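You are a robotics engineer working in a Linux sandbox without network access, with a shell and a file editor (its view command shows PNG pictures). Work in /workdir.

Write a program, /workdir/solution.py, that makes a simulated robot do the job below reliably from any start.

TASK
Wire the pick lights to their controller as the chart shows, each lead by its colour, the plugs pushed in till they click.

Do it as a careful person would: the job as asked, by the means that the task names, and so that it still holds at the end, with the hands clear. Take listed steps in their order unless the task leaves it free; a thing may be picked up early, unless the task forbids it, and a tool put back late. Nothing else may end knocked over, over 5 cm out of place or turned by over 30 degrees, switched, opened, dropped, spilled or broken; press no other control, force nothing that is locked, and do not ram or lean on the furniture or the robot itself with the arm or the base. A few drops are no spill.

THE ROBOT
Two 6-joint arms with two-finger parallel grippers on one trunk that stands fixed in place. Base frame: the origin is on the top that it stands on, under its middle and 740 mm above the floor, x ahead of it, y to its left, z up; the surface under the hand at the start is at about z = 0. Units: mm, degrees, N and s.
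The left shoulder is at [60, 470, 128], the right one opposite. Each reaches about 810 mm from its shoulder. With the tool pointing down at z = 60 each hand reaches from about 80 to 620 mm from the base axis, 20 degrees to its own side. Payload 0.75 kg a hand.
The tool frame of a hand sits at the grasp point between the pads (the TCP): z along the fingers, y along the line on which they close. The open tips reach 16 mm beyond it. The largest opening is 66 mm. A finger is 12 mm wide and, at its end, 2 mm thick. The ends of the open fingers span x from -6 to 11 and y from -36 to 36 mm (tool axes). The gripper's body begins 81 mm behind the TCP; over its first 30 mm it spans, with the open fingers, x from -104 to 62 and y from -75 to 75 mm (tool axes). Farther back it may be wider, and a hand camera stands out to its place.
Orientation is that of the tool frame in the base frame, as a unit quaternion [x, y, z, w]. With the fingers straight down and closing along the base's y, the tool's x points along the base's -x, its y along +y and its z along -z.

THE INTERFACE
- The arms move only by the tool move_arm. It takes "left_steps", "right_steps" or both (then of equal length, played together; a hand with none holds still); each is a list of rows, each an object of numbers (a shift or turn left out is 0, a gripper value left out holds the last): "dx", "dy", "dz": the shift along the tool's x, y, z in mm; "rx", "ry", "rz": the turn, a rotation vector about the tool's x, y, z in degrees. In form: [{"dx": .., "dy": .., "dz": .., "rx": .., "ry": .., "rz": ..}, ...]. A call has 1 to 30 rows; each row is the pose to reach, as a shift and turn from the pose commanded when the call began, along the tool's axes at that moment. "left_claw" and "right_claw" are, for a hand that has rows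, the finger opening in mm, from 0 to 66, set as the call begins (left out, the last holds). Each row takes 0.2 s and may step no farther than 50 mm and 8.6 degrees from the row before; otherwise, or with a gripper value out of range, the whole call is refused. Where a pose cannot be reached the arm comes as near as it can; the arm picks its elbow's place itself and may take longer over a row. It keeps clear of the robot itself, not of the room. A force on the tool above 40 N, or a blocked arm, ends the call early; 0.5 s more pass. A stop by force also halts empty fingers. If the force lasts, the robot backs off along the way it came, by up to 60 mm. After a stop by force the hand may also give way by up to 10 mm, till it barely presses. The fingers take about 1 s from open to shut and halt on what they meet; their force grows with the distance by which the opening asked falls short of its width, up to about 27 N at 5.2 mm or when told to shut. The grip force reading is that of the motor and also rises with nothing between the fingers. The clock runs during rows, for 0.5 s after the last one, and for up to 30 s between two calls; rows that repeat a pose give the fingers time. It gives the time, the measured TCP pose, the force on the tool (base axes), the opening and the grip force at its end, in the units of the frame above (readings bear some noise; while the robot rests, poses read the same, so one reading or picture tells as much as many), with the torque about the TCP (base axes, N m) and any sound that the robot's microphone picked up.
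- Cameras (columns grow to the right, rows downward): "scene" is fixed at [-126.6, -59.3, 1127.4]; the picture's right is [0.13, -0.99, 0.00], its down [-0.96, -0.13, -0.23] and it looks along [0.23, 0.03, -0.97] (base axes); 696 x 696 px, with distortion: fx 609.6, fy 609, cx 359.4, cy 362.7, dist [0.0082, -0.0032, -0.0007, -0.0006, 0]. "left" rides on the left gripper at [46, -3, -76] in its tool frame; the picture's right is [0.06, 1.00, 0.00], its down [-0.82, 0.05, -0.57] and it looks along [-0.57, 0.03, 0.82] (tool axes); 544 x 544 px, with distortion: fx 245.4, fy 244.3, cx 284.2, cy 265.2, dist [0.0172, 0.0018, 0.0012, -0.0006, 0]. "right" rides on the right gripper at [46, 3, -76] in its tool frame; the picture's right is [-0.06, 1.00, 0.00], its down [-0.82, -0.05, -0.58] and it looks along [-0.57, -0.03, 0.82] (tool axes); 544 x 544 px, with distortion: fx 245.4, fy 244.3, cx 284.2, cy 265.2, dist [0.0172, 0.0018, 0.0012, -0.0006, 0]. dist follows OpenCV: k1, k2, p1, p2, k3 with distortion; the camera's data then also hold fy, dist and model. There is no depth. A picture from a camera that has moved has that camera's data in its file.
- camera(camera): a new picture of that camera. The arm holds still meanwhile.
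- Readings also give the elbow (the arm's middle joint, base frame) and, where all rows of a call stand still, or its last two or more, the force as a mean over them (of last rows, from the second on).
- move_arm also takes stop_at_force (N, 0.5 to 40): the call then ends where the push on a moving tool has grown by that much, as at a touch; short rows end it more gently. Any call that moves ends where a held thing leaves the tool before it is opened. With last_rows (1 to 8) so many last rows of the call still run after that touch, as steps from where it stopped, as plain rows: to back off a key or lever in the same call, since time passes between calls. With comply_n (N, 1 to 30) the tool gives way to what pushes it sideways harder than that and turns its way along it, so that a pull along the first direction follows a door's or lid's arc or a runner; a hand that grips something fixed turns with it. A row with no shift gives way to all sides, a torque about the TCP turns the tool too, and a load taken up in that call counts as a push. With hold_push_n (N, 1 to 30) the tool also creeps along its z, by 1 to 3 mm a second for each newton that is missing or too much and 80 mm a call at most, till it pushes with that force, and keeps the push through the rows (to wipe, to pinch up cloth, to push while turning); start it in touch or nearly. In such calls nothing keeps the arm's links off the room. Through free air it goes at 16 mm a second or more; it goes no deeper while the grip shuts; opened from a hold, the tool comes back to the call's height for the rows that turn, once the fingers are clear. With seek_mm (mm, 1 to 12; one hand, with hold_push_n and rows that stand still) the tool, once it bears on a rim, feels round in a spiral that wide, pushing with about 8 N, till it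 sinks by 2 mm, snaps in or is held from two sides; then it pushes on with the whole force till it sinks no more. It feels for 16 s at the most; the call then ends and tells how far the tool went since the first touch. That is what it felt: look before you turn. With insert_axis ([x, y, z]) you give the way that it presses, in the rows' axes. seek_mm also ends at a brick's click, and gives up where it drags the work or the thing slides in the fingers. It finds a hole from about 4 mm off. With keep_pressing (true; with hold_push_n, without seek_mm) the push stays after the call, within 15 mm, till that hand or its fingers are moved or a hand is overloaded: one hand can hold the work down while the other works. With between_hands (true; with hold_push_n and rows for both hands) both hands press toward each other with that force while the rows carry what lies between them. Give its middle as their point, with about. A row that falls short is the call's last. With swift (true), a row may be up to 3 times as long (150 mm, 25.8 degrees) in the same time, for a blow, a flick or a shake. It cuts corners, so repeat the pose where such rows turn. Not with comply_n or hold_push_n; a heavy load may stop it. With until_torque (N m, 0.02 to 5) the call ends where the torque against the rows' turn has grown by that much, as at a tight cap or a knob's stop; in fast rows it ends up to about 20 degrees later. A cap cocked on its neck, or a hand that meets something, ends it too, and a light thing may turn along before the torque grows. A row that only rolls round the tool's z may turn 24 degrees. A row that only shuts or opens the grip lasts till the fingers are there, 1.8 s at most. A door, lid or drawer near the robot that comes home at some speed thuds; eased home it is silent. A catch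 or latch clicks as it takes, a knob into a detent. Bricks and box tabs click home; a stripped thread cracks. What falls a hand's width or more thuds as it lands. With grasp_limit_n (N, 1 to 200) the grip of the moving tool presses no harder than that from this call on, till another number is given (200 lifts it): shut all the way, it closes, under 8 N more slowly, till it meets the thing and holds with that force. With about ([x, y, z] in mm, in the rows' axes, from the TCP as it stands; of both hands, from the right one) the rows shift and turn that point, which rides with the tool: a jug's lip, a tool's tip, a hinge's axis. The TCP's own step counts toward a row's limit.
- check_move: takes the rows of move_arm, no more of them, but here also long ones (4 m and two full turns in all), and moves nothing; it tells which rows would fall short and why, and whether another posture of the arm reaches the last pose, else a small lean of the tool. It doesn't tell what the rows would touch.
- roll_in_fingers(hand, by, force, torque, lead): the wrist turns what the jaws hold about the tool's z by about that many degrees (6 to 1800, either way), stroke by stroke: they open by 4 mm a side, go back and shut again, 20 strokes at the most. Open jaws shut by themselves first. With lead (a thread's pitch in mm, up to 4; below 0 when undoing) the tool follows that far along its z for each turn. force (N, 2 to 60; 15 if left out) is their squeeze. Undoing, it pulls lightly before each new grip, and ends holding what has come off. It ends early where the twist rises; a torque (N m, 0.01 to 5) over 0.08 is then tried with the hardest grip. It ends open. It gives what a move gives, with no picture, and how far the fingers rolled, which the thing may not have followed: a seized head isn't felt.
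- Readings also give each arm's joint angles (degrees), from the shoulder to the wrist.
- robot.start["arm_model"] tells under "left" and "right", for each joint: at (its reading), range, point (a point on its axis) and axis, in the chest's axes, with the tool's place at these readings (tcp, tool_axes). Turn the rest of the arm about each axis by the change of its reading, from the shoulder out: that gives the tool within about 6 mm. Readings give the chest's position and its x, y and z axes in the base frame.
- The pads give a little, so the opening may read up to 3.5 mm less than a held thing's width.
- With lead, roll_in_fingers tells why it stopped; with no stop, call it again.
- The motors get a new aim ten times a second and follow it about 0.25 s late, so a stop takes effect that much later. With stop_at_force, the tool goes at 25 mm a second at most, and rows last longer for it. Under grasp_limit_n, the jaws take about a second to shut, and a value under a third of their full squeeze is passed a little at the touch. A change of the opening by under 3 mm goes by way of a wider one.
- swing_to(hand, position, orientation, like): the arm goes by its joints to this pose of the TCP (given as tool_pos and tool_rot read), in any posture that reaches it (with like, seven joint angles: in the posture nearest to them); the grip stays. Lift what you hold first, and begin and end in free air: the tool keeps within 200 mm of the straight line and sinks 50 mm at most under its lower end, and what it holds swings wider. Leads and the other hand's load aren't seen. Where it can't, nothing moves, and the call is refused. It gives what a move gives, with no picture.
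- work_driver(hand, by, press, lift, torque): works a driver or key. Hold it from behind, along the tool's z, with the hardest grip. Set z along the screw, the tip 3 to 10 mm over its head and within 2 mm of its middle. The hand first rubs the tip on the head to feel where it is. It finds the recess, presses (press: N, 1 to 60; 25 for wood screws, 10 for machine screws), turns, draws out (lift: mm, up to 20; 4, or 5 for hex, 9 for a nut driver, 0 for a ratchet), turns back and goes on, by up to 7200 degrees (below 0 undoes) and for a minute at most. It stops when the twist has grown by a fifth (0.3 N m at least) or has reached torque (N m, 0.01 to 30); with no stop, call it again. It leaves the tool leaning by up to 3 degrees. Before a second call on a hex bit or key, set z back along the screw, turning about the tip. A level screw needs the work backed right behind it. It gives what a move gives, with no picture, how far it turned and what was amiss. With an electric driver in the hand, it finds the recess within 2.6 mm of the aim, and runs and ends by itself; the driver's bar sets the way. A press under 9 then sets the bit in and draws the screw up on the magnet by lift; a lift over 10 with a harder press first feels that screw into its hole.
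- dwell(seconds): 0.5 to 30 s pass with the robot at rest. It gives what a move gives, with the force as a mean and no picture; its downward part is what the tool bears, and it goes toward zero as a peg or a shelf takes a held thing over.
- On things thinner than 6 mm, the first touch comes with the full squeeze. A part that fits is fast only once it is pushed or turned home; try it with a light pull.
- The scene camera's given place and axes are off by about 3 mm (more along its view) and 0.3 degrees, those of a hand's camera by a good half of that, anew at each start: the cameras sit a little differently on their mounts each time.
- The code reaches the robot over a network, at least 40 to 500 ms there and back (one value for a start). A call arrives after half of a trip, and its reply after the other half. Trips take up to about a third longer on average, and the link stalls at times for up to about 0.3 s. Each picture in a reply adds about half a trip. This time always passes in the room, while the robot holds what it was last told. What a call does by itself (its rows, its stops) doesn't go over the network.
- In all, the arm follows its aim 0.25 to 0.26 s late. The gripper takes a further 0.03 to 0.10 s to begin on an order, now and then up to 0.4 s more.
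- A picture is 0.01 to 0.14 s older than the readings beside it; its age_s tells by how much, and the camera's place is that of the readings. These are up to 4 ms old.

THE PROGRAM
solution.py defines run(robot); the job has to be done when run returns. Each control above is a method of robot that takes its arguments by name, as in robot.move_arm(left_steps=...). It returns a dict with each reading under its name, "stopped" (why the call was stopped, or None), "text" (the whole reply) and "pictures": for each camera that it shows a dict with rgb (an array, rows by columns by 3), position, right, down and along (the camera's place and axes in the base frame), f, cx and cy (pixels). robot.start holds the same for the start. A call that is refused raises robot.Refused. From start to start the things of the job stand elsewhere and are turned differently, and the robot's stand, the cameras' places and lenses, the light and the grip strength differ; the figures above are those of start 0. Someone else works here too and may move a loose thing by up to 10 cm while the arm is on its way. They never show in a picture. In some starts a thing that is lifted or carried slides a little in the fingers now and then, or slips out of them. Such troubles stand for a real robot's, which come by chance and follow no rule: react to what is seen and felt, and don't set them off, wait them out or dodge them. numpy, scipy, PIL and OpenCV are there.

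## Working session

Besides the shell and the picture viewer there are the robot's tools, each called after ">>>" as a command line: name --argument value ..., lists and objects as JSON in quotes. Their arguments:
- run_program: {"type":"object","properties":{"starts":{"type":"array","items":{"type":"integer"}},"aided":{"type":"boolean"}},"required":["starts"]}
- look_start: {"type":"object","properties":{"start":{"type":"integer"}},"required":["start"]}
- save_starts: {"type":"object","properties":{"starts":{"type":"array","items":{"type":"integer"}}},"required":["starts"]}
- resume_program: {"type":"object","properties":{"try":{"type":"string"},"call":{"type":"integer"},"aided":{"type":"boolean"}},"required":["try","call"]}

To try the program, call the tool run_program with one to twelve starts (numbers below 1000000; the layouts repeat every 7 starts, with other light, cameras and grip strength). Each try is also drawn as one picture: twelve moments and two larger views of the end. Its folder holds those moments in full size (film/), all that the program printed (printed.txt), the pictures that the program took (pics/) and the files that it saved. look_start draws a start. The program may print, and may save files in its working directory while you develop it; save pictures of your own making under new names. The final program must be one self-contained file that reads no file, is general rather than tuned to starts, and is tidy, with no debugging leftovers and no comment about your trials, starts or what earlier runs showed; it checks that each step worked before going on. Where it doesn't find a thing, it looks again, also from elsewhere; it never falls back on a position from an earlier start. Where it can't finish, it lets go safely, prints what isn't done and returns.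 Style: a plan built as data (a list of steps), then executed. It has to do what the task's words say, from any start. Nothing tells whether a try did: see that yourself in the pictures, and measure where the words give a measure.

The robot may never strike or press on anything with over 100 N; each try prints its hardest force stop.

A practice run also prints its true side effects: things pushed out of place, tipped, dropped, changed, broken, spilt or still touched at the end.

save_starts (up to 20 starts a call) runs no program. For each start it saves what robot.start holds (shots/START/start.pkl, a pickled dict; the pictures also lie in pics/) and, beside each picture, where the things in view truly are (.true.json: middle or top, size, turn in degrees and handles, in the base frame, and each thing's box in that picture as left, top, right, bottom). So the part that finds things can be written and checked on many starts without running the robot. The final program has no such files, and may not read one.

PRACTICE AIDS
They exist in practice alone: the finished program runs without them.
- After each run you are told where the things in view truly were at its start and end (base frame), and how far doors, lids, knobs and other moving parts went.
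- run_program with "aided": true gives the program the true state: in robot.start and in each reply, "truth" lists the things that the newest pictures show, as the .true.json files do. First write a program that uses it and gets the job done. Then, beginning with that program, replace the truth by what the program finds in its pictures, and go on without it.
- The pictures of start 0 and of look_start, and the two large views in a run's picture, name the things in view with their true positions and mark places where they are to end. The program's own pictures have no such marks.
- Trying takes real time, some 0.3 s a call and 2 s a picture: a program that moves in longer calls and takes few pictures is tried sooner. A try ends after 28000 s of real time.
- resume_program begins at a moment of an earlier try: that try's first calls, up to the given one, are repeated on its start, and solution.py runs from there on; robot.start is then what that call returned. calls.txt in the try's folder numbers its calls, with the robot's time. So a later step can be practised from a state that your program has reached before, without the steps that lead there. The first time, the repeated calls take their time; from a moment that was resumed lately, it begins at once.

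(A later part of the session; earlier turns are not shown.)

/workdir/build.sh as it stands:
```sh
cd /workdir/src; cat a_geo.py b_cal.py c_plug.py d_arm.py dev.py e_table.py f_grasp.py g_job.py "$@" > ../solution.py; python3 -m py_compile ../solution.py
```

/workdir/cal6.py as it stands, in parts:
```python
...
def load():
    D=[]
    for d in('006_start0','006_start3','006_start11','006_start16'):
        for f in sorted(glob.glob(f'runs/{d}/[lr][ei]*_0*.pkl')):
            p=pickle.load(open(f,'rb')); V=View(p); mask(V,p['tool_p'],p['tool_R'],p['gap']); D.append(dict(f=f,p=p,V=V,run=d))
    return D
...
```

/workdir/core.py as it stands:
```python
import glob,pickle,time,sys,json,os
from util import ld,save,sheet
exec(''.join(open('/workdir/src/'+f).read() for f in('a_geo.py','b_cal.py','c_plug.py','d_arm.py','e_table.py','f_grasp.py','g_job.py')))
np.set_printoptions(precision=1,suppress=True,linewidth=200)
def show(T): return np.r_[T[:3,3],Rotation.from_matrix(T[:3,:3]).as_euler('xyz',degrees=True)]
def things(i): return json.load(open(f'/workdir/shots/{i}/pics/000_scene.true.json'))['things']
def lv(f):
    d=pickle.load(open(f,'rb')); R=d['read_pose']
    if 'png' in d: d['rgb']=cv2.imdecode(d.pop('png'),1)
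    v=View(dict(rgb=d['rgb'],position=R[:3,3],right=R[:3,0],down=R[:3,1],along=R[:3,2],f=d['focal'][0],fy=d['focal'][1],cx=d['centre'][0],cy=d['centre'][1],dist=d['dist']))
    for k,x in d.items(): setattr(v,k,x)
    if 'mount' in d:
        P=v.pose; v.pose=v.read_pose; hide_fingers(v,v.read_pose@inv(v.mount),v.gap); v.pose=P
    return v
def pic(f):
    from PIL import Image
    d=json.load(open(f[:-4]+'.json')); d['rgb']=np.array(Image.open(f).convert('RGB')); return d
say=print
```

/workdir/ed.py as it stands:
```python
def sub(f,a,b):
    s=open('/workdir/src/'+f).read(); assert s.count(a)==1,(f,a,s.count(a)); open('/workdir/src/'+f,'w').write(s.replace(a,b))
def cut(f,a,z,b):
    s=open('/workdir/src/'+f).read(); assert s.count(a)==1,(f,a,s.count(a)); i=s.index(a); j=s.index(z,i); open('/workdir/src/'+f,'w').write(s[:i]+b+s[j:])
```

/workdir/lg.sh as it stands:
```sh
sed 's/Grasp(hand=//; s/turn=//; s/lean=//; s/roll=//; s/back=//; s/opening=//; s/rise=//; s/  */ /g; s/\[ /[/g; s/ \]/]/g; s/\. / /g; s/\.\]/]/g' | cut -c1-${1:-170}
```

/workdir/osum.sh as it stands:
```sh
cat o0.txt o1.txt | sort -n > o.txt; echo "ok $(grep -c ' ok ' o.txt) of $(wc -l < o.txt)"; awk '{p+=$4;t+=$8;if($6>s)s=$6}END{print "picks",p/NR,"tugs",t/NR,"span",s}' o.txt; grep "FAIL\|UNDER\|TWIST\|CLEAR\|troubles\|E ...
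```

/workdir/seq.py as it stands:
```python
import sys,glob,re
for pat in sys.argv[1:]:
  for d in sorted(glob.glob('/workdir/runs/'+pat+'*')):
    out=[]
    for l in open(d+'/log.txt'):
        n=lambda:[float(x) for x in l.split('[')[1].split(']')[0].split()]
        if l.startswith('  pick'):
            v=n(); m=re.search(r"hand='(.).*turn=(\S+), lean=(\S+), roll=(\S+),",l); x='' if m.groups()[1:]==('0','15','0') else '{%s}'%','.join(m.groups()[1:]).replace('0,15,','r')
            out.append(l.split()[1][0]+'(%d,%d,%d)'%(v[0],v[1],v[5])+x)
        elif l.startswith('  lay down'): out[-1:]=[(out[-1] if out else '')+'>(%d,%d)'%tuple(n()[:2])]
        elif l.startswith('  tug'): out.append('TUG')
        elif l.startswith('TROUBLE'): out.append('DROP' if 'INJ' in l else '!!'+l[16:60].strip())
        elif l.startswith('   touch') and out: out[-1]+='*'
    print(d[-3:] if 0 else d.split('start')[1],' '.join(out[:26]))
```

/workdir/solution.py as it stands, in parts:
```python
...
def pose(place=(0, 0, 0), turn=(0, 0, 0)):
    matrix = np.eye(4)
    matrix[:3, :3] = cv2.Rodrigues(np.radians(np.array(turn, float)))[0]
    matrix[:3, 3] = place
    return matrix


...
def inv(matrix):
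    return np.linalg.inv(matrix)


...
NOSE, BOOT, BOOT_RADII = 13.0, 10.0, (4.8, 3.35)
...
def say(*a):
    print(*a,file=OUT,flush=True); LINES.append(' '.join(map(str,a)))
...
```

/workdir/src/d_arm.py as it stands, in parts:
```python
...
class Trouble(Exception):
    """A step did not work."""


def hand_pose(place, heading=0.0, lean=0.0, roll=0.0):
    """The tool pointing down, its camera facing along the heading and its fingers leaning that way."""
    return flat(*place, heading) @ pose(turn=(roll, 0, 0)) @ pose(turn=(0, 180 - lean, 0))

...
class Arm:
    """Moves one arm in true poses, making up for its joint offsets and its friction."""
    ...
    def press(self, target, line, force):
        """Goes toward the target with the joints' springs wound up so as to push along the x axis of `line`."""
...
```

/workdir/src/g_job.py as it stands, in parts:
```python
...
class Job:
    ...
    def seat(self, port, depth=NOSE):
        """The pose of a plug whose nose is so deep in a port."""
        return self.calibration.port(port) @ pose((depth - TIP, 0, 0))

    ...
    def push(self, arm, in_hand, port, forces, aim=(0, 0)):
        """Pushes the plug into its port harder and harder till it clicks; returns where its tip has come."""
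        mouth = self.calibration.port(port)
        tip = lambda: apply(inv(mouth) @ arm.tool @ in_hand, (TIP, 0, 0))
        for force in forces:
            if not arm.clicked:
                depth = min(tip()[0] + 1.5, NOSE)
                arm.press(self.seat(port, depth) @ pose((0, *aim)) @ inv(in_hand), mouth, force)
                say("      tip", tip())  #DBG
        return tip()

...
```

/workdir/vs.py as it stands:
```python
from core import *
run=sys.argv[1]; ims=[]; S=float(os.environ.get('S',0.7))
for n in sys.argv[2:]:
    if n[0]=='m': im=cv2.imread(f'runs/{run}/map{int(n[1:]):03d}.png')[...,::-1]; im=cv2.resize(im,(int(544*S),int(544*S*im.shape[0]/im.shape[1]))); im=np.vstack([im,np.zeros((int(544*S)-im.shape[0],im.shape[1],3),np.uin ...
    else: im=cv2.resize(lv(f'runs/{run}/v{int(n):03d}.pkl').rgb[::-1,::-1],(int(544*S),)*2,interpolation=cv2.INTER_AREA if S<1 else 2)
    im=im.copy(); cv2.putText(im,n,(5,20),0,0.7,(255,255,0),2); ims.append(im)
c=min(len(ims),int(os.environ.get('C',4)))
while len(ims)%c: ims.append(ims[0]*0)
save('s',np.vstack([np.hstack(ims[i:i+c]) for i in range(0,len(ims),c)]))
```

```bash
cd /workdir; S=0.75 python3 vs.py 037_start158 101 102 103 104 105 106 107 m105; sed -n 569,590p runs/037_start158/log.txt | grep -v match | sh lg.sh 200
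```

```text
 in hand [0 0.7 0.8 -0.5 -0.6 2.4] tips [-18.7 0.2 -3.7] 0.75
TROUBLE Trouble('there is no place for the blue plug')
511 l let_go [-16 239 49] err [-0.2 -0.2 0.5 0 0 -0] F [-0 0 -4] gap 14.8
 lay down [10 240 5.9 0 0 0]
514 l travel<travel [-9 240 34] err [-0.4 1.5 -1.2 0.1 -0.1 0.4] F [-1 -1 2] gap 14.8
515 l lay_down [-9 240 19] err [-1.2 -0.1 -0.2 -0.1 -0.2 0.3] F [-1 -2 3] gap 14.8
517 l release [-10 240 18] err [0 0 0 0 0 0] F [-0 -0 5] gap 25.8
518 l release [-10 240 43] err [-0.3 -0.7 2 0.2 0.4 -0] F [0 0 -5] gap 25.7
520 l release [-11 239 46] err [0 0 0 0 -0 0] F [1 -1 -4] gap 25.7
521 l release [-11 239 71] err [-0.9 -0.7 0.9 -0.4 0.4 -0.7] F [0 -0 -5] gap 25.7
524 l travel<travel [135 175 205] err [0.4 0.8 -3.8 0.6 0.5 0.2] F [-1 5 -4] gap 66.2
 view 109
526 l look_at_table [135 175 205] err [1.2 -0.9 0.3 -0 0.2 -0.4] F [-2 4 -2] gap 66.2
 view 110
 pick blue [8 240 5.9 0 0 0] 'left', 0, 15, 0, 5, 30, 1)
529 l travel<travel [3 240 60] err [-0.9 -0.7 0.7 -0.2 -1 0.5] F [-0 0 2] gap 43.8
```

View /workdir/v/s.png

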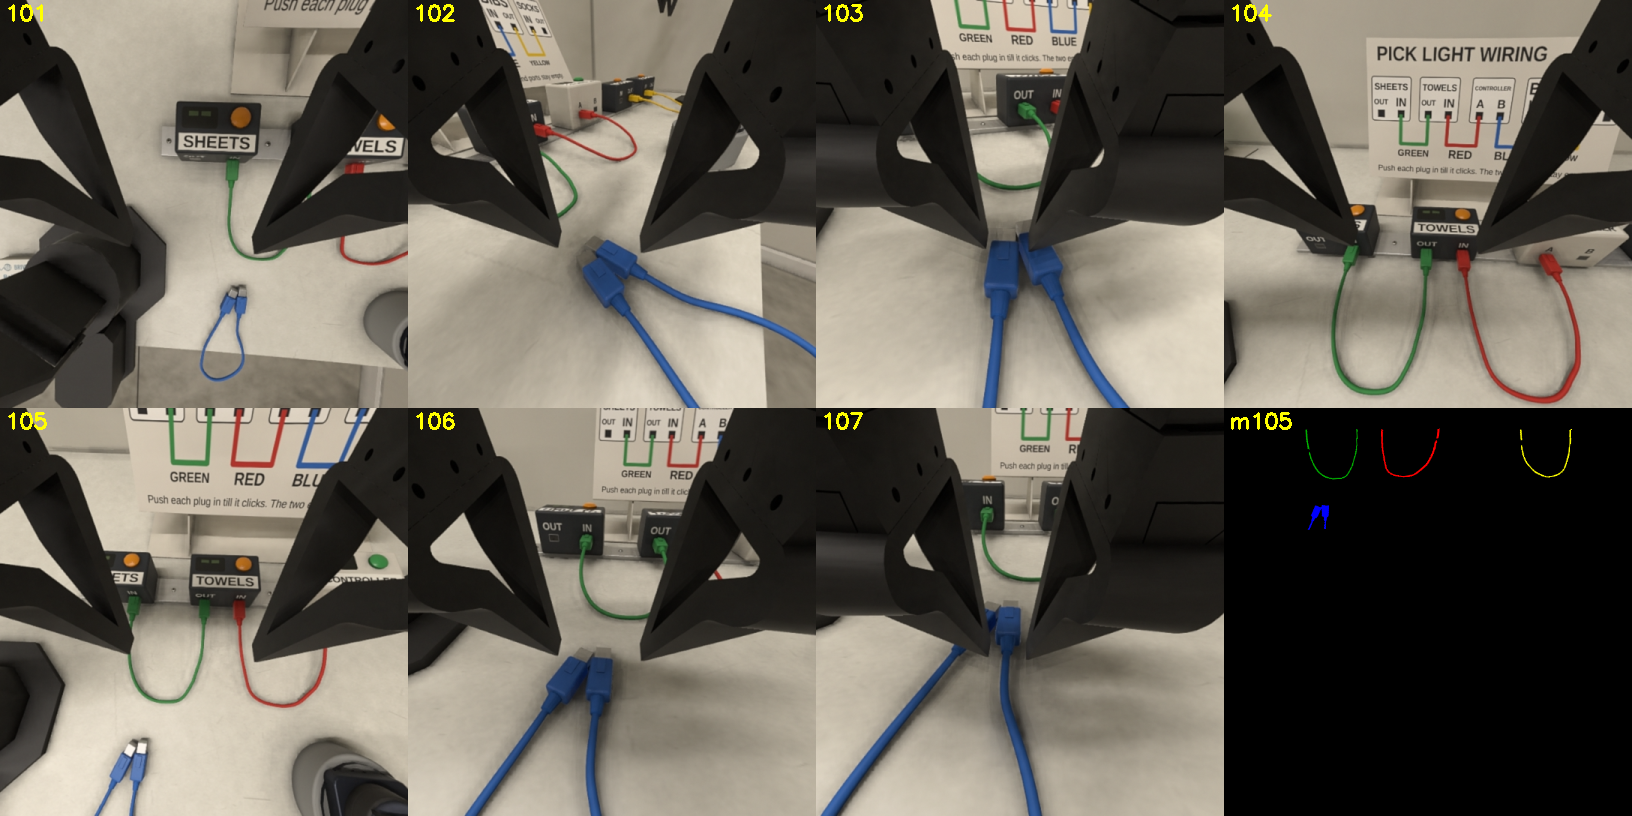

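```bash
cd /workdir; (timeout 560 python3 osim.py "range(0,60,2)" > o0.txt 2>&1 & timeout 560 python3 osim.py "range(1,60,2)" > o1.txt 2>&1; wait); sh osum.sh; sh build.sh; tail -3 solution.py
```

```text
ok 30 of 30
picks 12.7667 tugs 0.366667 span 299
0 ok picks 13 span 274 tugs 0 UNDER {'red<7'} ygrb
6 ok picks 12 span 201 tugs 1 TWIST {'blue': 1} gryb
21 ok picks 16 span 207 tugs 1 TWIST {'blue': 1} gyrb
27 ok picks 14 span 227 tugs 1 gryb troubles 1 {'blue plug is out of this hand\'s reach")'}
    if not undone:
        print("All four leads are wired as the chart shows, and every plug has latched.")
    summary(job)  #DBG
```

>>> run_program --starts '[308,309,310,311,312,313,314]'

```text
start 308: the program ran to its end; ended at 626 s after 315 calls; force stops 0; side effects: none; picture: runs/038_start308/film.png
truly, at the start (base frame, mm): red lead middle [108.0, -5.0, 3.0]; red plug middle [208.0, -21.0, 7.0], turned -125.0 degrees; red plug middle [156.0, -95.0, 7.0], turned -125.0 degrees; green lead middle [88.0, 129.0, 3.0]; green plug middle [196.0, 131.0, 7.0], turned -125.0 degrees; green plug middle [145.0, 57.0, 7.0], turned -125.0 degrees; blue lead middle [-29.0, 234.0, 3.0]; blue plug middle [69.0, 261.0, 7.0], turned -101.0 degrees; blue plug middle [51.0, 173.0, 7.0], turned -101.0 degrees; yellow lead middle [-12.0, -167.0, 3.0]; yellow plug middle [89.0, -150.0, 7.0], turned -106.0 degrees; yellow plug middle [63.0, -236.0, 7.0], turned -106.0 degrees; wiring chart middle [434.0, -16.0, 131.0], turned -87.0 degrees; teal mailer right lid wing middle [271.0, 795.0, 2.0], turned to 0.0 degrees (shut 90.0, open 0.0)
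truly, at the end (base frame, mm): red lead middle [135.0, 55.0, 17.0]; red plug middle [222.0, 114.0, 33.0], turned -90.0 degrees; red plug middle [222.0, -4.0, 33.0], turned -90.0 degrees; green lead middle [136.0, 204.0, 18.0]; green plug middle [221.0, 274.0, 33.0], turned -90.0 degrees; green plug middle [222.0, 166.0, 34.0], turned -90.0 degrees; blue lead middle [134.0, -116.0, 20.0]; blue plug middle [222.0, -56.0, 33.0], turned -90.0 degrees; blue plug middle [222.0, -174.0, 34.0], turned -90.0 degrees; yellow lead middle [133.0, -281.0, 17.0]; yellow plug middle [222.0, -227.0, 33.0], turned -89.0 degrees; yellow plug middle [222.0, -334.0, 33.0], turned -90.0 degrees; clip box middle [180.0, 600.0, 9.0], turned -95.0 degrees; soap box middle [50.0, 600.0, 9.0], turned -86.0 degrees; teal mailer right inner wall middle [88.0, 706.0, 2.0], turned to 0.0 degrees (shut 90.0, open 0.0); teal mailer right wall top middle [88.0, 740.0, 2.0], turned to 0.0 degrees (shut 90.0, open 0.0)
truly, parts that move: teal mailer right lid wing turns from 90 (shut) to 0 (open) degrees: 0 at the start, 0 to 0 on the way, 0 at the end; teal mailer right inner wall turns from 90 (shut) to 0 (open) degrees: 0 at the start, 0 to 0 on the way, 0 at the end; teal mailer right wall top turns from 90 (shut) to 0 (open) degrees: 0 at the start, 0 to 0 on the way, 0 at the end; teal mailer right back ear turns from 90 (shut) to 0 (open) degrees: 0 at the start, 0 to 0 on the way, 0 at the end
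All four leads are wired as the chart shows, and every plug has latched.
picks 10 touches 8 shoves 0 troubles 0 pulls 0 views 96

start 309: the program ran to its end; ended at 668 s after 360 calls; force stops 0; side effects: none; picture: runs/038_start309/film.png
truly, at the start (base frame, mm): red lead middle [113.0, -224.0, 3.0]; red plug middle [207.0, -185.0, 7.0], turned -94.0 degrees; red plug middle [201.0, -275.0, 7.0], turned -94.0 degrees; green lead middle [66.0, 87.0, 3.0]; green plug middle [168.0, 97.0, 7.0], turned -111.0 degrees; green plug middle [135.0, 13.0, 7.0], turned -111.0 degrees; blue lead middle [69.0, 258.0, 3.0]; blue plug middle [170.0, 275.0, 7.0], turned -107.0 degrees; blue plug middle [143.0, 189.0, 7.0], turned -107.0 degrees; yellow lead middle [16.0, -290.0, 4.0]; yellow plug middle [113.0, -257.0, 7.0], turned -97.0 degrees; yellow plug middle [102.0, -346.0, 7.0], turned -97.0 degrees; wiring chart middle [405.0, 75.0, 131.0], turned -86.0 degrees
truly, at the end (base frame, mm): red lead middle [138.0, 42.0, 16.0]; red plug middle [223.0, 114.0, 34.0], turned -90.0 degrees; red plug middle [222.0, -4.0, 33.0], turned -90.0 degrees; green lead middle [134.0, 220.0, 18.0]; green plug middle [222.0, 274.0, 34.0], turned -90.0 degrees; green plug middle [223.0, 166.0, 34.0], turned -90.0 degrees; blue lead middle [135.0, -115.0, 17.0]; blue plug middle [223.0, -56.0, 34.0], turned -90.0 degrees; blue plug middle [222.0, -174.0, 33.0], turned -90.0 degrees; yellow lead middle [133.0, -279.0, 17.0]; yellow plug middle [221.0, -226.0, 33.0], turned -91.0 degrees; yellow plug middle [222.0, -334.0, 34.0], turned -90.0 degrees; clip box middle [180.0, 600.0, 9.0], turned -95.0 degrees; teal mailer right inner wall middle [88.0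, 706.0, 2.0], turned to 0.0 degrees (shut 90.0, open 0.0); wiring chart middle [405.0, 75.0, 131.0], turned -86.0 degrees; teal mailer right wall top middle [88.0, 740.0, 2.0], turned to 0.0 degrees (shut 90.0, open 0.0)
truly, parts that move: teal mailer right inner wall turns from 90 (shut) to 0 (open) degrees: 0 at the start, 0 to 0 on the way, 0 at the end; teal mailer right wall top turns from 90 (shut) to 0 (open) degrees: 0 at the start, 0 to 0 on the way, 0 at the end
All four leads are wired as the chart shows, and every plug has latched.
picks 13 touches 8 shoves 0 troubles 0 pulls 0 views 111

start 310: the program ran to its end; ended at 672 s after 365 calls; force stops 0; side effects: none; picture: runs/038_start310/film.png
truly, at the start (base frame, mm): red lead middle [35.0, -101.0, 3.0]; red plug middle [113.0, -36.0, 7.0], turned -77.0 degrees; red plug middle [134.0, -124.0, 7.0], turned -77.0 degrees; green lead middle [96.0, 133.0, 3.0]; green plug middle [197.0, 148.0, 7.0], turned -108.0 degrees; green plug middle [170.0, 62.0, 7.0], turned -108.0 degrees; blue lead middle [84.0, 243.0, 3.0]; blue plug middle [176.0, 286.0, 7.0], turned -91.0 degrees; blue plug middle [175.0, 196.0, 7.0], turned -91.0 degrees; yellow lead middle [40.0, -272.0, 3.0]; yellow plug middle [133.0, -231.0, 7.0], turned -93.0 degrees; yellow plug middle [129.0, -321.0, 7.0], turned -93.0 degrees; wiring chart middle [483.0, -22.0, 131.0], turned -96.0 degrees
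truly, at the end (base frame, mm): red lead middle [134.0, 53.0, 17.0]; red plug middle [222.0, 114.0, 33.0], turned -90.0 degrees; red plug middle [222.0, -4.0, 33.0], turned -90.0 degrees; green lead middle [134.0, 220.0, 17.0]; green plug middle [222.0, 274.0, 34.0], turned -91.0 degrees; green plug middle [222.0, 166.0, 33.0], turned -90.0 degrees; blue lead middle [135.0, -118.0, 18.0]; blue plug middle [222.0, -56.0, 34.0], turned -90.0 degrees; blue plug middle [223.0, -174.0, 34.0], turned -90.0 degrees; yellow lead middle [133.0, -280.0, 17.0]; yellow plug middle [222.0, -226.0, 33.0], turned -90.0 degrees; yellow plug middle [222.0, -334.0, 33.0], turned -90.0 degrees; clip box middle [180.0, 600.0, 9.0], turned -95.0 degrees; teal mailer right inner wall middle [88.0, 706.0, 2.0], turned to 0.0 degrees (shut 90.0, open 0.0); teal mailer right back ear middle [179.0, 783.0, 2.0], turned to 0.0 degrees (shut 90.0, open 0.0); teal mailer right lid wing middle [271.0, 795.0, 2.0], turned to 0.0 degrees (shut 90.0, open 0.0)
truly, parts that move: teal mailer right inner wall turns from 90 (shut) to 0 (open) degrees: 0 at the start, 0 to 0 on the way, 0 at the end; teal mailer right wall top turns from 90 (shut) to 0 (open) degrees: 0 at the start, 0 to 0 on the way, 0 at the end; teal mailer right back ear turns from 90 (shut) to 0 (open) degrees: 0 at the start, 0 to 0 on the way, 0 at the end; teal mailer right lid wing turns from 90 (shut) to 0 (open) degrees: 0 at the start, 0 to 0 on the way, 0 at the end
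All four leads are wired as the chart shows, and every plug has latched.
picks 12 touches 11 shoves 0 troubles 0 pulls 0 views 109

start 311: the program ran to its end; ended at 682 s after 363 calls; force stops 0; side effects: none; picture: runs/038_start311/film.png
truly, at the start (base frame, mm): red lead middle [78.0, -148.0, 3.0]; red plug middle [146.0, -72.0, 7.0], turned -67.0 degrees; red plug middle [180.0, -155.0, 7.0], turned -67.0 degrees; green lead middle [107.0, 125.0, 6.0]; green plug middle [207.0, 106.0, 7.0], turned -129.0 degrees; green plug middle [150.0, 36.0, 7.0], turned -129.0 degrees; blue lead middle [-3.0, 117.0, 3.0]; blue plug middle [75.0, 184.0, 7.0], turned -76.0 degrees; blue plug middle [97.0, 96.0, 7.0], turned -76.0 degrees; yellow lead middle [14.0, -294.0, 3.0]; yellow plug middle [77.0, -220.0, 7.0], turned -68.0 degrees; yellow plug middle [116.0, -287.0, 7.0], turned -60.0 degrees; wiring chart middle [459.0, -146.0, 131.0], turned -99.0 degrees
truly, at the end (base frame, mm): red lead middle [134.0, 56.0, 18.0]; red plug middle [222.0, 114.0, 33.0], turned -90.0 degrees; red plug middle [222.0, -4.0, 33.0], turned -90.0 degrees; green lead middle [135.0, 214.0, 18.0]; green plug middle [221.0, 274.0, 34.0], turned -89.0 degrees; green plug middle [222.0, 166.0, 34.0], turned -90.0 degrees; blue lead middle [135.0, -115.0, 18.0]; blue plug middle [222.0, -56.0, 34.0], turned -90.0 degrees; blue plug middle [222.0, -174.0, 34.0], turned -90.0 degrees; yellow lead middle [134.0, -281.0, 17.0]; yellow plug middle [222.0, -226.0, 33.0], turned -90.0 degrees; yellow plug middle [222.0, -334.0, 34.0], turned -90.0 degrees; clip box middle [180.0, 600.0, 9.0], turned -95.0 degrees; soap box middle [50.0, 600.0, 9.0], turned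 -86.0 degrees; wiring chart middle [459.0, -146.0, 131.0], turned -99.0 degrees; teal mailer right inner wall middle [88.0, 706.0, 2.0], turned to 0.0 degrees (shut 90.0, open 0.0)
truly, parts that move: teal mailer right inner wall turns from 90 (shut) to 0 (open) degrees: 0 at the start, 0 to 0 on the way, 0 at the end
All four leads are wired as the chart shows, and every plug has latched.
picks 12 touches 9 shoves 0 troubles 0 pulls 0 views 113

start 312: the program crashed; ended at 572 s after 381 calls; force stops 0; side effects: pick blue lead a is still touched; picture: runs/038_start312/film.png
truly, at the start (base frame, mm): red lead middle [70.0, -100.0, 3.0]; red plug middle [141.0, -28.0, 7.0], turned -71.0 degrees; red plug middle [171.0, -113.0, 7.0], turned -71.0 degrees; green lead middle [20.0, 125.0, 3.0]; green plug middle [117.0, 156.0, 7.0], turned -99.0 degrees; green plug middle [103.0, 67.0, 7.0], turned -99.0 degrees; blue lead middle [-74.0, 190.0, 3.0]; blue plug middle [13.0, 243.0, 7.0], turned -85.0 degrees; blue plug middle [21.0, 153.0, 7.0], turned -85.0 degrees; yellow lead middle [-24.0, -237.0, 3.0]; yellow plug middle [78.0, -242.0, 7.0], turned -119.0 degrees; yellow plug middle [35.0, -321.0, 7.0], turned -119.0 degrees; wiring chart middle [428.0, 67.0, 131.0], turned -91.0 degrees
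truly, at the end (base frame, mm): red lead middle [135.0, 55.0, 17.0]; red plug middle [222.0, 114.0, 34.0], turned -90.0 degrees; red plug middle [222.0, -4.0, 33.0], turned -90.0 degrees; green lead middle [134.0, 220.0, 17.0]; green plug middle [222.0, 274.0, 34.0], turned -90.0 degrees; green plug middle [222.0, 166.0, 34.0], turned -90.0 degrees; blue lead middle [104.0, -64.0, 12.0]; blue plug middle [222.0, -56.0, 34.0], turned -89.0 degrees; blue plug middle [153.0, -118.0, 7.0], turned -96.0 degrees; yellow lead middle [134.0, -278.0, 17.0]; wiring chart middle [428.0, 67.0, 131.0], turned -91.0 degrees; clip box middle [180.0, 600.0, 9.0], turned -95.0 degrees
of the blue lead': stopped in row 2 (right hand): the arm was blocked; the commanded pose is now the measured one
Trouble at the step 'plug in both ends of the blue lead': stopped in row 1 (right hand): the arm was blocked; the commanded pose is now the measured one
Trouble at the step 'plug in both ends of the blue lead': stopped in row 3 (right hand): the arm was blocked; the commanded pose is now the measured one
picks 10 touches 8 shoves 13 troubles 10 pulls 0 views 91
Traceback (most recent call last):
  File "solution.py", line 1465, in carry_out
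    if step.action(*step.arguments):
       ~~~~~~~~~~~^^^^^^^^^^^^^^^^^
  File "solution.py", line 1415, in wire
    self.shove(arm, begun[0], depth)
    ~~~~~~~~~~^^^^^^^^^^^^^^^^^^^^^^
  File "solution.py", line 1298, in shove
    self.push_home(arm, inv(arm.tool) @ plug, port, range(10, 29, 3))
    ~~~~~~~~~~~~~~^^^^^^^^^^^^^^^^^^^^^^^^^^^^^^^^^^^^^^^^^^^^^^^^^^^
  File "solution.py", line 1254, in push_home
    self.push(arm, in_hand, port, forces)
    ~~~~~~~~~^^^^^^^^^^^^^^^^^^^^^^^^^^^^
  File "solution.py", line 1238, in push
    arm.press(self.seat(port, depth) @ pose((0, *aim)) @ inv(in_hand), mouth, force)
    ~~~~~~~~~^^^^^^^^^^^^^^^^^^^^^^^^^^^^^^^^^^^^^^^^^^^^^^^^^^^^^^^^^^^^^^^^^^^^^^^
  File "solution.py", line 655, in press
    self.send([start + (end - start) * share for share in (0.35, 0.7, 1)], None)
    ~~~~~~~~~^^^^^^^^^^^^^^^^^^^^^^^^^^^^^^^^^^^^^^^^^^^^^^^^^^^^^^^^^^^^^^^^^^^
  File "solution.py", line 699, in send
    raise Trouble(reply["stopped"])
<run_path>.Trouble: stopped in row 3 (right hand): the arm was blocked; the commanded pose is now the measured one

During handling of the above exception, another exception occurred:

Traceback (most recent call last):
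  File "solution.py", line 1484, in run
    carry_out(job, job.wiring_plan())
    ~~~~~~~~~^^^^^^^^^^^^^^^^^^^^^^^^
  File "solution.py", line 1469, in carry_out
    limit(job)  #DBG
    ~~~~~^^^^^
  File "solution.py", line 731, in limit
    if sum('TROUBLE' in l and 'INJECTED' not in l for l in LINES)>9: summary(job); raise SystemError('too many troubles')
                                                                                   ^^^^^^^^^^^^^^^^^^^^^^^^^^^^^^^^^^^^^^
SystemError: too many troubles

start 313: the program ran to its end; ended at 635 s after 365 calls; force stops 0; side effects: none; picture: runs/038_start313/film.png
truly, at the start (base frame, mm): red lead middle [79.0, -116.0, 3.0]; red plug middle [181.0, -124.0, 7.0], turned -121.0 degrees; red plug middle [135.0, -201.0, 7.0], turned -121.0 degrees; green lead middle [35.0, 101.0, 3.0]; green plug middle [141.0, 107.0, 7.0], turned -118.0 degrees; green plug middle [99.0, 27.0, 7.0], turned -118.0 degrees; blue lead middle [-28.0, 185.0, 3.0]; blue plug middle [60.0, 237.0, 7.0], turned -85.0 degrees; blue plug middle [67.0, 147.0, 7.0], turned -85.0 degrees; yellow lead middle [7.0, -302.0, 3.0]; yellow plug middle [97.0, -253.0, 7.0], turned -88.0 degrees; yellow plug middle [101.0, -343.0, 7.0], turned -88.0 degrees; wiring chart middle [438.0, -130.0, 131.0], turned -77.0 degrees; clip box middle [180.0, 600.0, 9.0], turned -95.0 degrees
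truly, at the end (base frame, mm): red lead middle [135.0, 55.0, 17.0]; red plug middle [222.0, 114.0, 33.0], turned -90.0 degrees; red plug middle [222.0, -4.0, 34.0], turned -90.0 degrees; green lead middle [135.0, 211.0, 17.0]; green plug middle [222.0, 274.0, 34.0], turned -90.0 degrees; green plug middle [222.0, 166.0, 33.0], turned -90.0 degrees; blue lead middle [134.0, -116.0, 18.0]; blue plug middle [222.0, -56.0, 33.0], turned -90.0 degrees; blue plug middle [222.0, -174.0, 34.0], turned -90.0 degrees; yellow lead middle [134.0, -280.0, 17.0]; yellow plug middle [222.0, -226.0, 33.0], turned -90.0 degrees; yellow plug middle [222.0, -334.0, 34.0], turned -90.0 degrees; wiring chart middle [438.0, -130.0, 131.0], turned -77.0 degrees
truly, parts that move: teal mailer right back ear turns from 90 (shut) to 0 (open) degrees: 0 at the start, 0 to 0 on the way, 0 at the end; teal mailer right lid wing turns from 90 (shut) to 0 (open) degrees: 0 at the start, 0 to 0 on the way, 0 at the end
All four leads are wired as the chart shows, and every plug has latched.
picks 13 touches 9 shoves 0 troubles 0 pulls 0 views 112

start 314: the program ran to its end; ended at 553 s after 356 calls; force stops 0; side effects: none; picture: runs/038_start314/film.png
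truly, at the start (base frame, mm): red lead middle [31.0, -179.0, 3.0]; red plug middle [94.0, -98.0, 7.0], turned -64.0 degrees; red plug middle [133.0, -179.0, 7.0], turned -64.0 degrees; green lead middle [95.0, 37.0, 3.0]; green plug middle [193.0, 65.0, 7.0], turned -100.0 degrees; green plug middle [177.0, -23.0, 7.0], turned -100.0 degrees; blue lead middle [-41.0, 154.0, 3.0]; blue plug middle [5.0, 245.0, 7.0], turned -53.0 degrees; blue plug middle [59.0, 173.0, 7.0], turned -53.0 degrees; yellow lead middle [35.0, -293.0, 3.0]; yellow plug middle [131.0, -257.0, 7.0], turned -96.0 degrees; yellow plug middle [122.0, -347.0, 7.0], turned -96.0 degrees; clip box middle [180.0, 600.0, 9.0], turned -95.0 degrees; wiring chart middle [449.0, -29.0, 131.0], turned -102.0 degrees
truly, at the end (base frame, mm): red lead middle [135.0, 54.0, 17.0]; red plug middle [222.0, 114.0, 33.0], turned -90.0 degrees; red plug middle [222.0, -4.0, 34.0], turned -90.0 degrees; green lead middle [134.0, 219.0, 17.0]; green plug middle [222.0, 274.0, 33.0], turned -90.0 degrees; green plug middle [222.0, 166.0, 34.0], turned -90.0 degrees; blue lead middle [135.0, -116.0, 17.0]; blue plug middle [222.0, -56.0, 33.0], turned -90.0 degrees; blue plug middle [222.0, -174.0, 34.0], turned -90.0 degrees; yellow lead middle [134.0, -281.0, 17.0]; yellow plug middle [222.0, -226.0, 34.0], turned -90.0 degrees; yellow plug middle [222.0, -334.0, 33.0], turned -90.0 degrees; clip box middle [180.0, 600.0, 9.0], turned -95.0 degrees; soap box middle [50.0, 600.0, 9.0], turned -86.0 degrees; teal mailer right inner wall middle [88.0, 706.0, 2.0], turned to 0.0 degrees (shut 90.0, open 0.0); teal mailer right wall top middle [88.0, 740.0, 2.0], turned to 0.0 degrees (shut 90.0, open 0.0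)
truly, parts that move: teal mailer right inner wall turns from 90 (shut) to 0 (open) degrees: 0 at the start, 0 to 0 on the way, 0 at the end; teal mailer right wall top turns from 90 (shut) to 0 (open) degrees: 0 at the start, 0 to 0 on the way, 0 at the end; teal mailer right back ear turns from 90 (shut) to 0 (open) degrees: 0 at the start, 0 to 0 on the way, 0 at the end
All four leads are wired as the chart shows, and every plug has latched.
picks 12 touches 9 shoves 0 troubles 0 pulls 0 views 109
```

```bash
cd /workdir; python3 seq.py 038 | cut -c1-420; grep -n -B34 -A34 -m1 "TROUBLE" runs/038_start312/log.txt | grep -v "match\|view" | sh lg.sh 190
```

```text
308 y(59,-240,-20)* y(95,-159,70)* g(200,129,-30)* g(149,63,-70)* r(209,-27,-40){0,25,0}* r(158,-91,-50)* b(50,172,-10)>(140,-100) b(84,198,80){r10}>(160,-50) b(143,-84,0)* b(156,-52,20)*
309 b(167,277,-10)>(20,320) b(135,189,0)>(30,210) g(164,97,-20)* g(131,58,-70)* r(206,-183,0)>(140,100) r(170,-199,-60)* r(129,81,30)* y(110,3,60){r20}>(140,-100) y(107,-285,-50)* y(143,-121,60)* b(29,210,0)>(140,-100) b(60,205,90){r10}* b(156,-117,0)*
310 y(132,-229,0)* y(132,-324,-30){r-10}** b(174,286,0)>(10,300) b(140,205,10)>(30,210) g(195,147,-20)* g(171,69,-50)* r(110,-37,10){0,-5,0}>(140,90) r(140,87,50)* r(149,-99,-60)** b(30,208,0)>(140,-100) b(65,198,60)* b(164,-120,10)**
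311 y(111,-286,30){r-10}** y(81,-214,40)* b(72,181,10)>(40,190) g(207,105,-40){0,25,0}* g(144,39,-50)* b(104,121,20)>(40,120) r(143,-75,20)* r(165,-103,-60)>(150,0) r(150,0,-20)* b(41,120,0)>(140,-100) b(63,196,80){r10}* b(158,-114,0)*
312 y(80,-244,-30)** y(45,-334,-80){180,-20,0}>(170,-300) y(170,-298,0)* g(114,154,-10)* g(108,76,-60)* b(105,213,50)>(30,180) r(140,-28,20)* r(168,-88,-50)* b(29,180,10)>(140,-100) b(56,189,80){r10}* !!'stopped in row 3 (left hand): the arm was b !!'stopped in row 3 (right hand): the arm was !!'stopped in row 3 (right hand): the arm was !!'stopped in row 3 (right hand): the arm was !!'stopped in row 3 (right hand): 
313 g(141,106,-30)* g(101,48,-80){0,25,0}* b(80,162,10)>(40,150) r(185,-123,-30)>(140,100) r(141,-195,-60)* r(140,100,30)** y(99,-255,0)>(150,-110) y(105,-333,-60){r-10}* y(149,-132,60)* b(41,151,0)>(150,-100) b(75,204,90){r10}>(170,-50) b(144,-94,-10)* b(174,-48,20)*
314 g(200,64,0)** g(168,52,-60)* r(93,-102,30)>(150,100) r(147,97,60)* r(128,-94,-70)* y(131,-261,-10)>(150,-120) y(123,-336,-50){r-10}* y(153,-138,50)* b(57,172,40)>(140,-100) b(30,190,100){r20}>(160,-50) b(140,-102,0)* b(171,-51,20)*
457- pick blue [56 189 6 0 0 80] 'left', 0, 15, 10, 5, 30, 1)
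458-397 l travel<pick [58 183 63] err [-1.4 -2.6 1.8 -0.2 -0.1 -0.3] F [1 -2 2] gap 43.9
462- hover [56.1 189.4 5.6 0.4 -3 77.4] 0.73
463-399 l pick [56 173 34] err [1.2 1.1 -1.3 -0.2 -0.2 0.3] F [1 -2 2] gap 30.1
465- near [56.2 189 6.5 0.3 -1.9 77.6] 0.74 'left', 0, 15, 10, 5, 30, 1)
466-401 l pick [58 183 21] err [0.8 0.8 -0.1 0.3 0.1 0.2] F [-0 -1 2] gap 30.1
467-403 l pick [59 185 20] err [0 0 0 -0 0 -0] F [-1 -1 5] gap 15.1
468-404 l pick [57 179 48] err [0.1 1 -1 0.2 0.2 -0.2] F [-1 1 -4] gap 15.1
470- in hand [0.6 0.1 1.3 -0.4 0.7 0.3] tips [-3.8 -0 -3.9] 0.75
471-408 l travel<insert [174 -57 46] err [1.6 1 -2.3 0.5 0.1 0.5] F [0 -1 2] gap 15.2
472-409 l insert [189 -56 46] err [0.9 0.9 -1.6 0.3 0.1 -0] F [-1 1 -2] gap 15.2
474- port seen True
475- in hand [-0.5 -1.1 1.3 -0.4 2.6 0.1] tips [-3.1 1.1 -5.4] 0.66
476-411 l insert [205 -55 45] err [-0.5 0 -1 0.1 0 -0.2] F [-2 10 0] gap 15.1
477- touch 5 (0, 0) [0 0] [1 -0.1 -1]
478-412 l push 5 [206 -55 45] err [1 0.2 -0.3 0.2 0 -0.2] F [-6 6 -0] gap 15.1
479- tip [3.5 0.1 -0.3]
480-414 l push 7 [208 -55 45] err [1.4 0.2 -0.2 0 0 -0.2] F [-8 6 -1] gap 15.1
481- tip [6.4 0.1 -0.2]
482-415 l push 9 [211 -55 45] err [-0.3 0.2 -0.2 0.2 0 -0.3] F [-11 10 0] gap 15.1
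483- tip [7.5 0 -0.2]
484-416 l push 11 [212 -55 45] err [-0.9 0.3 -0.3 0 0 -0.2] F [-13 4 1] gap 15.1
485- tip [8.1 0.2 -0.3]
486-417 l push 13 [213 -55 45] err [1.1 0.7 -0 0.2 0 -0.4] F [-16 6 -0] gap 15.1
487- tip [10.7 0.5 -0.1]
488-419 l press [216 -55 45] err [0 0 0 -0 -0 -0] F [1 -3 -0] gap 15.1 !! heard: snap !! stopped in row 3 (left hand): the arm was blocked; the commanded pose is now the measured one
489:TROUBLE Trouble('stopped in row 3 (left hand): the arm was blocked; the commanded pose is now the measured one')
490-421 l release [216 -55 44] err [0 0 0 0 -0 0] F [0 -4 1] gap 25.8
491-422 l release [216 -55 69] err [-0.8 1.9 -6.4 0.7 0.2 0] F [-1 -0 -4] gap 25.8
492-427 l travel<park [250 430 225] err [-1.6 1.1 -1 -1.5 -0.2 -0] F [-1 -1 -3] gap 25.8
493-431 r travel<check_port [202 -56 70] err [-3.9 -5.3 -8.4 -1.6 0.4 -0] F [-0 -5 1] gap 40.0
495- in port 5 [13 0.4 1.3] 0.79 
496-432 r shove [188 -56 61] err [0.1 4 1.6 0.1 0.3 0.3] F [1 7 -1] gap 21.8
497-434 r shove [198 -56 42] err [3.2 0.2 1.4 0.2 -0 -0.5] F [0 0 2] gap 21.8
498-436 r shove [201 -56 43] err [0 0 0 -0 0 -0] F [-2 3 5] gap 14.9
499-437 r push 10 [201 -56 43] err [-0 1.1 -0.2 0.4 0.1 -0.3] F [-13 -6 2] gap 14.9
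500- tip [13 0.9 -0.3]
501-438 r push 13 [201 -56 43] err [0.1 1.5 -0.2 0.5 0.1 -0.4] F [-18 -5 4] gap 14.9
502- tip [13.1 1.3 -0.3]
503-440 r push 16 [201 -56 43] err [0.7 1.8 -0.4 0.5 0.1 -0.1] F [-21 -6 3] gap 14.9
504- tip [13.7 1.8 -0.5]
505-441 r press [202 -55 42] err [0 0 0 0 0 0] F [-1 -3 2] gap 14.9 !! stopped in row 3 (right hand): the arm was blocked; the commanded pose is now the measured one
506-TROUBLE Trouble('stopped in row 3 (right hand): the arm was blocked; the commanded pose is now the measured one')
507-443 r release [202 -55 42] err [0 0 0 -0 -0 -0] F [-1 -2 0] gap 25.6
508-444 r release [202 -55 67] err [0.4 -0.6 -3.2 -0.5 0 -0.3] F [0 1 -3] gap 25.6
509-447 r travel<check_port [202 -56 70] err [-0.2 -0.9 -1.6 -0.1 -0 0.1] F [-0 3 1] gap 39.8
511- in port 5 [13.3 0.1 0.4] 0.86 
512-448 r shove [189 -56 61] err [-1.4 1.3 1.1 0.2 0.1 0.2] F [1 1 2] gap 21.6
513-450 r shove [199 -56 42] err [1.2 0.5 0.6 0.1 -0 -0.1] F [0 2 2] gap 21.6
514-452 r shove [200 -56 42] err [0 0 0 -0 -0 -0] F [-0 -0 3] gap 14.6
515-453 r push 10 [199 -56 42] err [0.5 0.8 -0.3 0.2 0 -0.4] F [-12 -6 2] gap 14.6
516- tip [13.5 0.5 -0.3]
517-454 r push 13 [199 -56 42] err [0.7 1 -0.5 0.2 0 -0.2] F [-16 -3 2] gap 14.6
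518- tip [13.7 0.8 -0.5]
519-456 r push 16 [199 -56 42] err [0.9 1.5 -0.4 0.2 0 -0.1] F [-20 -6 0] gap 14.6
520- tip [13.9 1.5 -0.4]
521-457 r push 19 [199 -56 42] err [1 1.7 -0.5 0.2 0 0] F [-22 -1 3] gap 14.6
522- tip [14 1.8 -0.5]
523-458 r press [201 -55 42] err [0 0 0 0 0 0] F [-1 -1 1] gap 14.6 !! stopped in row 3 (right hand): the arm was blocked; the commanded pose is now the measured one
```

```bash
cd /workdir; grep -c "was blocked" runs/*/log.txt | grep -v ":0"; python3 - <<'E'
import pickle,glob,numpy as np,collections
S=collections.defaultdict(list)
for f in sorted(glob.glob('runs/02[6-9]_*/log.pkl')+glob.glob('runs/03[0-27-8]_*/log.pkl')):
    for e in pickle.load(open(f,'rb')):
        if e['force'] is not None and any('snap' in x for x in e['extra']):
            S[e['hand'],int(round(e['target'][1,3]/10))*10 if 0 else int(np.argmin(abs(np.array([334,274,166,114,-4,-56,-174,-226,-334])-e['target'][1,3])))].append((e['force'],abs(e['lead']).max()))
for k in sorted(S): a=np.array(S[k]); print(k,len(a),dict(sorted(collections.Counter(a[:,0].astype(int).tolist()).items())),'max lead %.1f'%a[:,1].max())
E
grep -n "shove\|holds" runs/*/log.txt | grep -c pull; grep -l "  pull " runs/*/log.txt | wc -l
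```

```text
runs/018_start105/log.txt:2
runs/028_start150/log.txt:4
runs/038_start312/log.txt:20
('left', 1) 66 {11: 26, 13: 36, 15: 3, 17: 1} max lead 3.2
('left', 2) 65 {11: 34, 13: 28, 15: 3} max lead 4.6
('left', 3) 63 {11: 38, 13: 25} max lead 4.7
('left', 4) 1 {13: 1} max lead 5.9
('left', 5) 14 {11: 1, 13: 13} max lead 6.7
('right', 4) 60 {11: 13, 13: 41, 15: 6} max lead 6.8
('right', 5) 46 {11: 23, 13: 23} max lead 5.0
('right', 6) 60 {11: 27, 13: 30, 15: 3} max lead 4.5
('right', 7) 62 {11: 23, 13: 29, 15: 8, 17: 2} max lead 4.1
('right', 8) 62 {11: 9, 13: 34, 15: 15, 17: 4} max lead 2.6
0
3
```

```bash
cd /workdir; grep -B2 -A3 -m2 "was blocked" runs/028_start150/log.txt runs/018_start105/log.txt -h | grep -v "match\|view" | sh lg.sh 190; grep -l "  pull " runs/*/log.txt; python3 - <<'E'
import pickle
L=pickle.load(open('runs/038_start312/log.pkl','rb'))
for i,e in enumerate(L):
    if any('blocked' in x for x in e['extra']): print(L[i-1]['hand'],L[i-1]['force'],L[i-1]['lead'].round(1))
E
```

```text
775 l push 13 [212 -57 44] err [-0.7 -0.7 -1.5 0.1 0 -0.1] F [-16 -0 4] gap 15.1
 tip [9.3 -0.8 -1.6]
777 l press [214 -57 42] err [0 0 0 0 -0 0] F [2 -5 2] gap 15.1 !! heard: snap !! stopped in row 3 (left hand): the arm was blocked; the commanded pose is now the measured one
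TROUBLE Trouble('stopped in row 3 (left hand): the arm was blocked; the commanded pose is now the measured one')
780 l release [214 -57 41] err [0 0 0 -0 0 -0] F [0 -2 -1] gap 25.6
781 l release [214 -57 66] err [-0.2 -0.5 -5.9 0.4 0.1 0.2] F [0 -2 -2] gap 25.6
786 l travel<travel [250 430 225] err [-2.3 2.6 -4.6 -1.8 -0.2 -0.2] F [1 -1 -3] gap 25.6
--
STEP park the left hand
6 l go [432 126 252] err [0 0 0 -0 0 0] F [10 -10 9] gap 66.0 !! stopped in row 14 (left hand): the arm was blocked; the commanded pose is now the measured one
TROUBLE Trouble('stopped in row 14 (left hand): the arm was blocked; the commanded pose is now the measured one')
11 l travel<travel [250 430 225] err [-4.3 1.4 -0.2 -1.3 -0.8 -0] F [3 -1 2] gap 66.0
STEP park the right hand
13 r travel<travel [250 -430 225] err [-1.3 -1.2 -1.6 0.3 -0.3 0.1] F [3 2 2] gap 66.1
runs/026_start12/log.txt
runs/027_start146/log.txt
runs/028_start150/log.txt
left 13 [-6.6  0.7 -0.7 -2.4 -0.   0.4]
right 16 [-6.4  0.5 -0.4 -2.6  0.3 -0.4]
right 19 [-7.5  0.4 -0.3 -2.9  0.1 -0.2]
right 16 [-6.3  0.4 -0.2 -2.9 -0.1 -0.4]
right 16 [-6.4  0.5 -0.5 -2.5  0.2 -0.2]
right 19 [-7.6  0.5 -0.4 -3.2  0.  -0.1]
right 19 [-7.5  0.4 -0.3 -3.1  0.1 -0.5]
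right 19 [-7.5  0.4 -0.3 -3.1  0.1 -0.4]
right 16 [-6.4  0.4 -0.3 -2.5 -0.  -0.3]
right 16 [-6.4  0.3 -0.1 -2.8 -0.4 -0.2]
```

```bash
cd /workdir; python3 - <<'E'
from ed import *
sub('d_arm.py','''    """A step did not work."""
''','''    """A step did not work."""


class Blocked(Trouble):
    """An arm could not follow its command."""
''')
sub('d_arm.py','raise Trouble(reply["stopped"])','raise (Blocked if "blocked" in reply["stopped"] else Trouble)(reply["stopped"])')
cut('g_job.py','''        for force in forces:
            if not arm.clicked:''','''        return tip()''','''        with contextlib.suppress(Blocked):  # the arm can push no harder
            for force in itertools.takewhile(lambda _: not arm.clicked, forces):
                depth = min(tip()[0] + 1.5, NOSE)
                arm.press(self.seat(port, depth) @ pose((0, *aim)) @ inv(in_hand), mouth, force)
                say("      tip", tip())  #DBG
''')
E
cat > src/deaf.py <<'E'


# practice only: clicks are not heard
_read = Arm.read
def read(self, reply):
    _read(self, reply); self.clicked = False
Arm.read = read
E
grep -n -A12 "def push(" src/g_job.py; sh build.sh deaf.py; tail -5 solution.py
```

```text
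320:    def push(self, arm, in_hand, port, forces, aim=(0, 0)):
321-        """Pushes the plug into its port harder and harder till it clicks; returns where its tip has come."""
322-        mouth = self.calibration.port(port)
323-        tip = lambda: apply(inv(mouth) @ arm.tool @ in_hand, (TIP, 0, 0))
324-        with contextlib.suppress(Blocked):  # the arm can push no harder
325-            for force in itertools.takewhile(lambda _: not arm.clicked, forces):
326-                depth = min(tip()[0] + 1.5, NOSE)
327-                arm.press(self.seat(port, depth) @ pose((0, *aim)) @ inv(in_hand), mouth, force)
328-                say("      tip", tip())  #DBG
329-        return tip()
330-
331-    def holds(self, arm, port):
332-        """Pulls lightly at the plug in the fingers: one that has latched stays in."""
# practice only: clicks are not heard
_read = Arm.read
def read(self, reply):
    _read(self, reply); self.clicked = False
Arm.read = read
```

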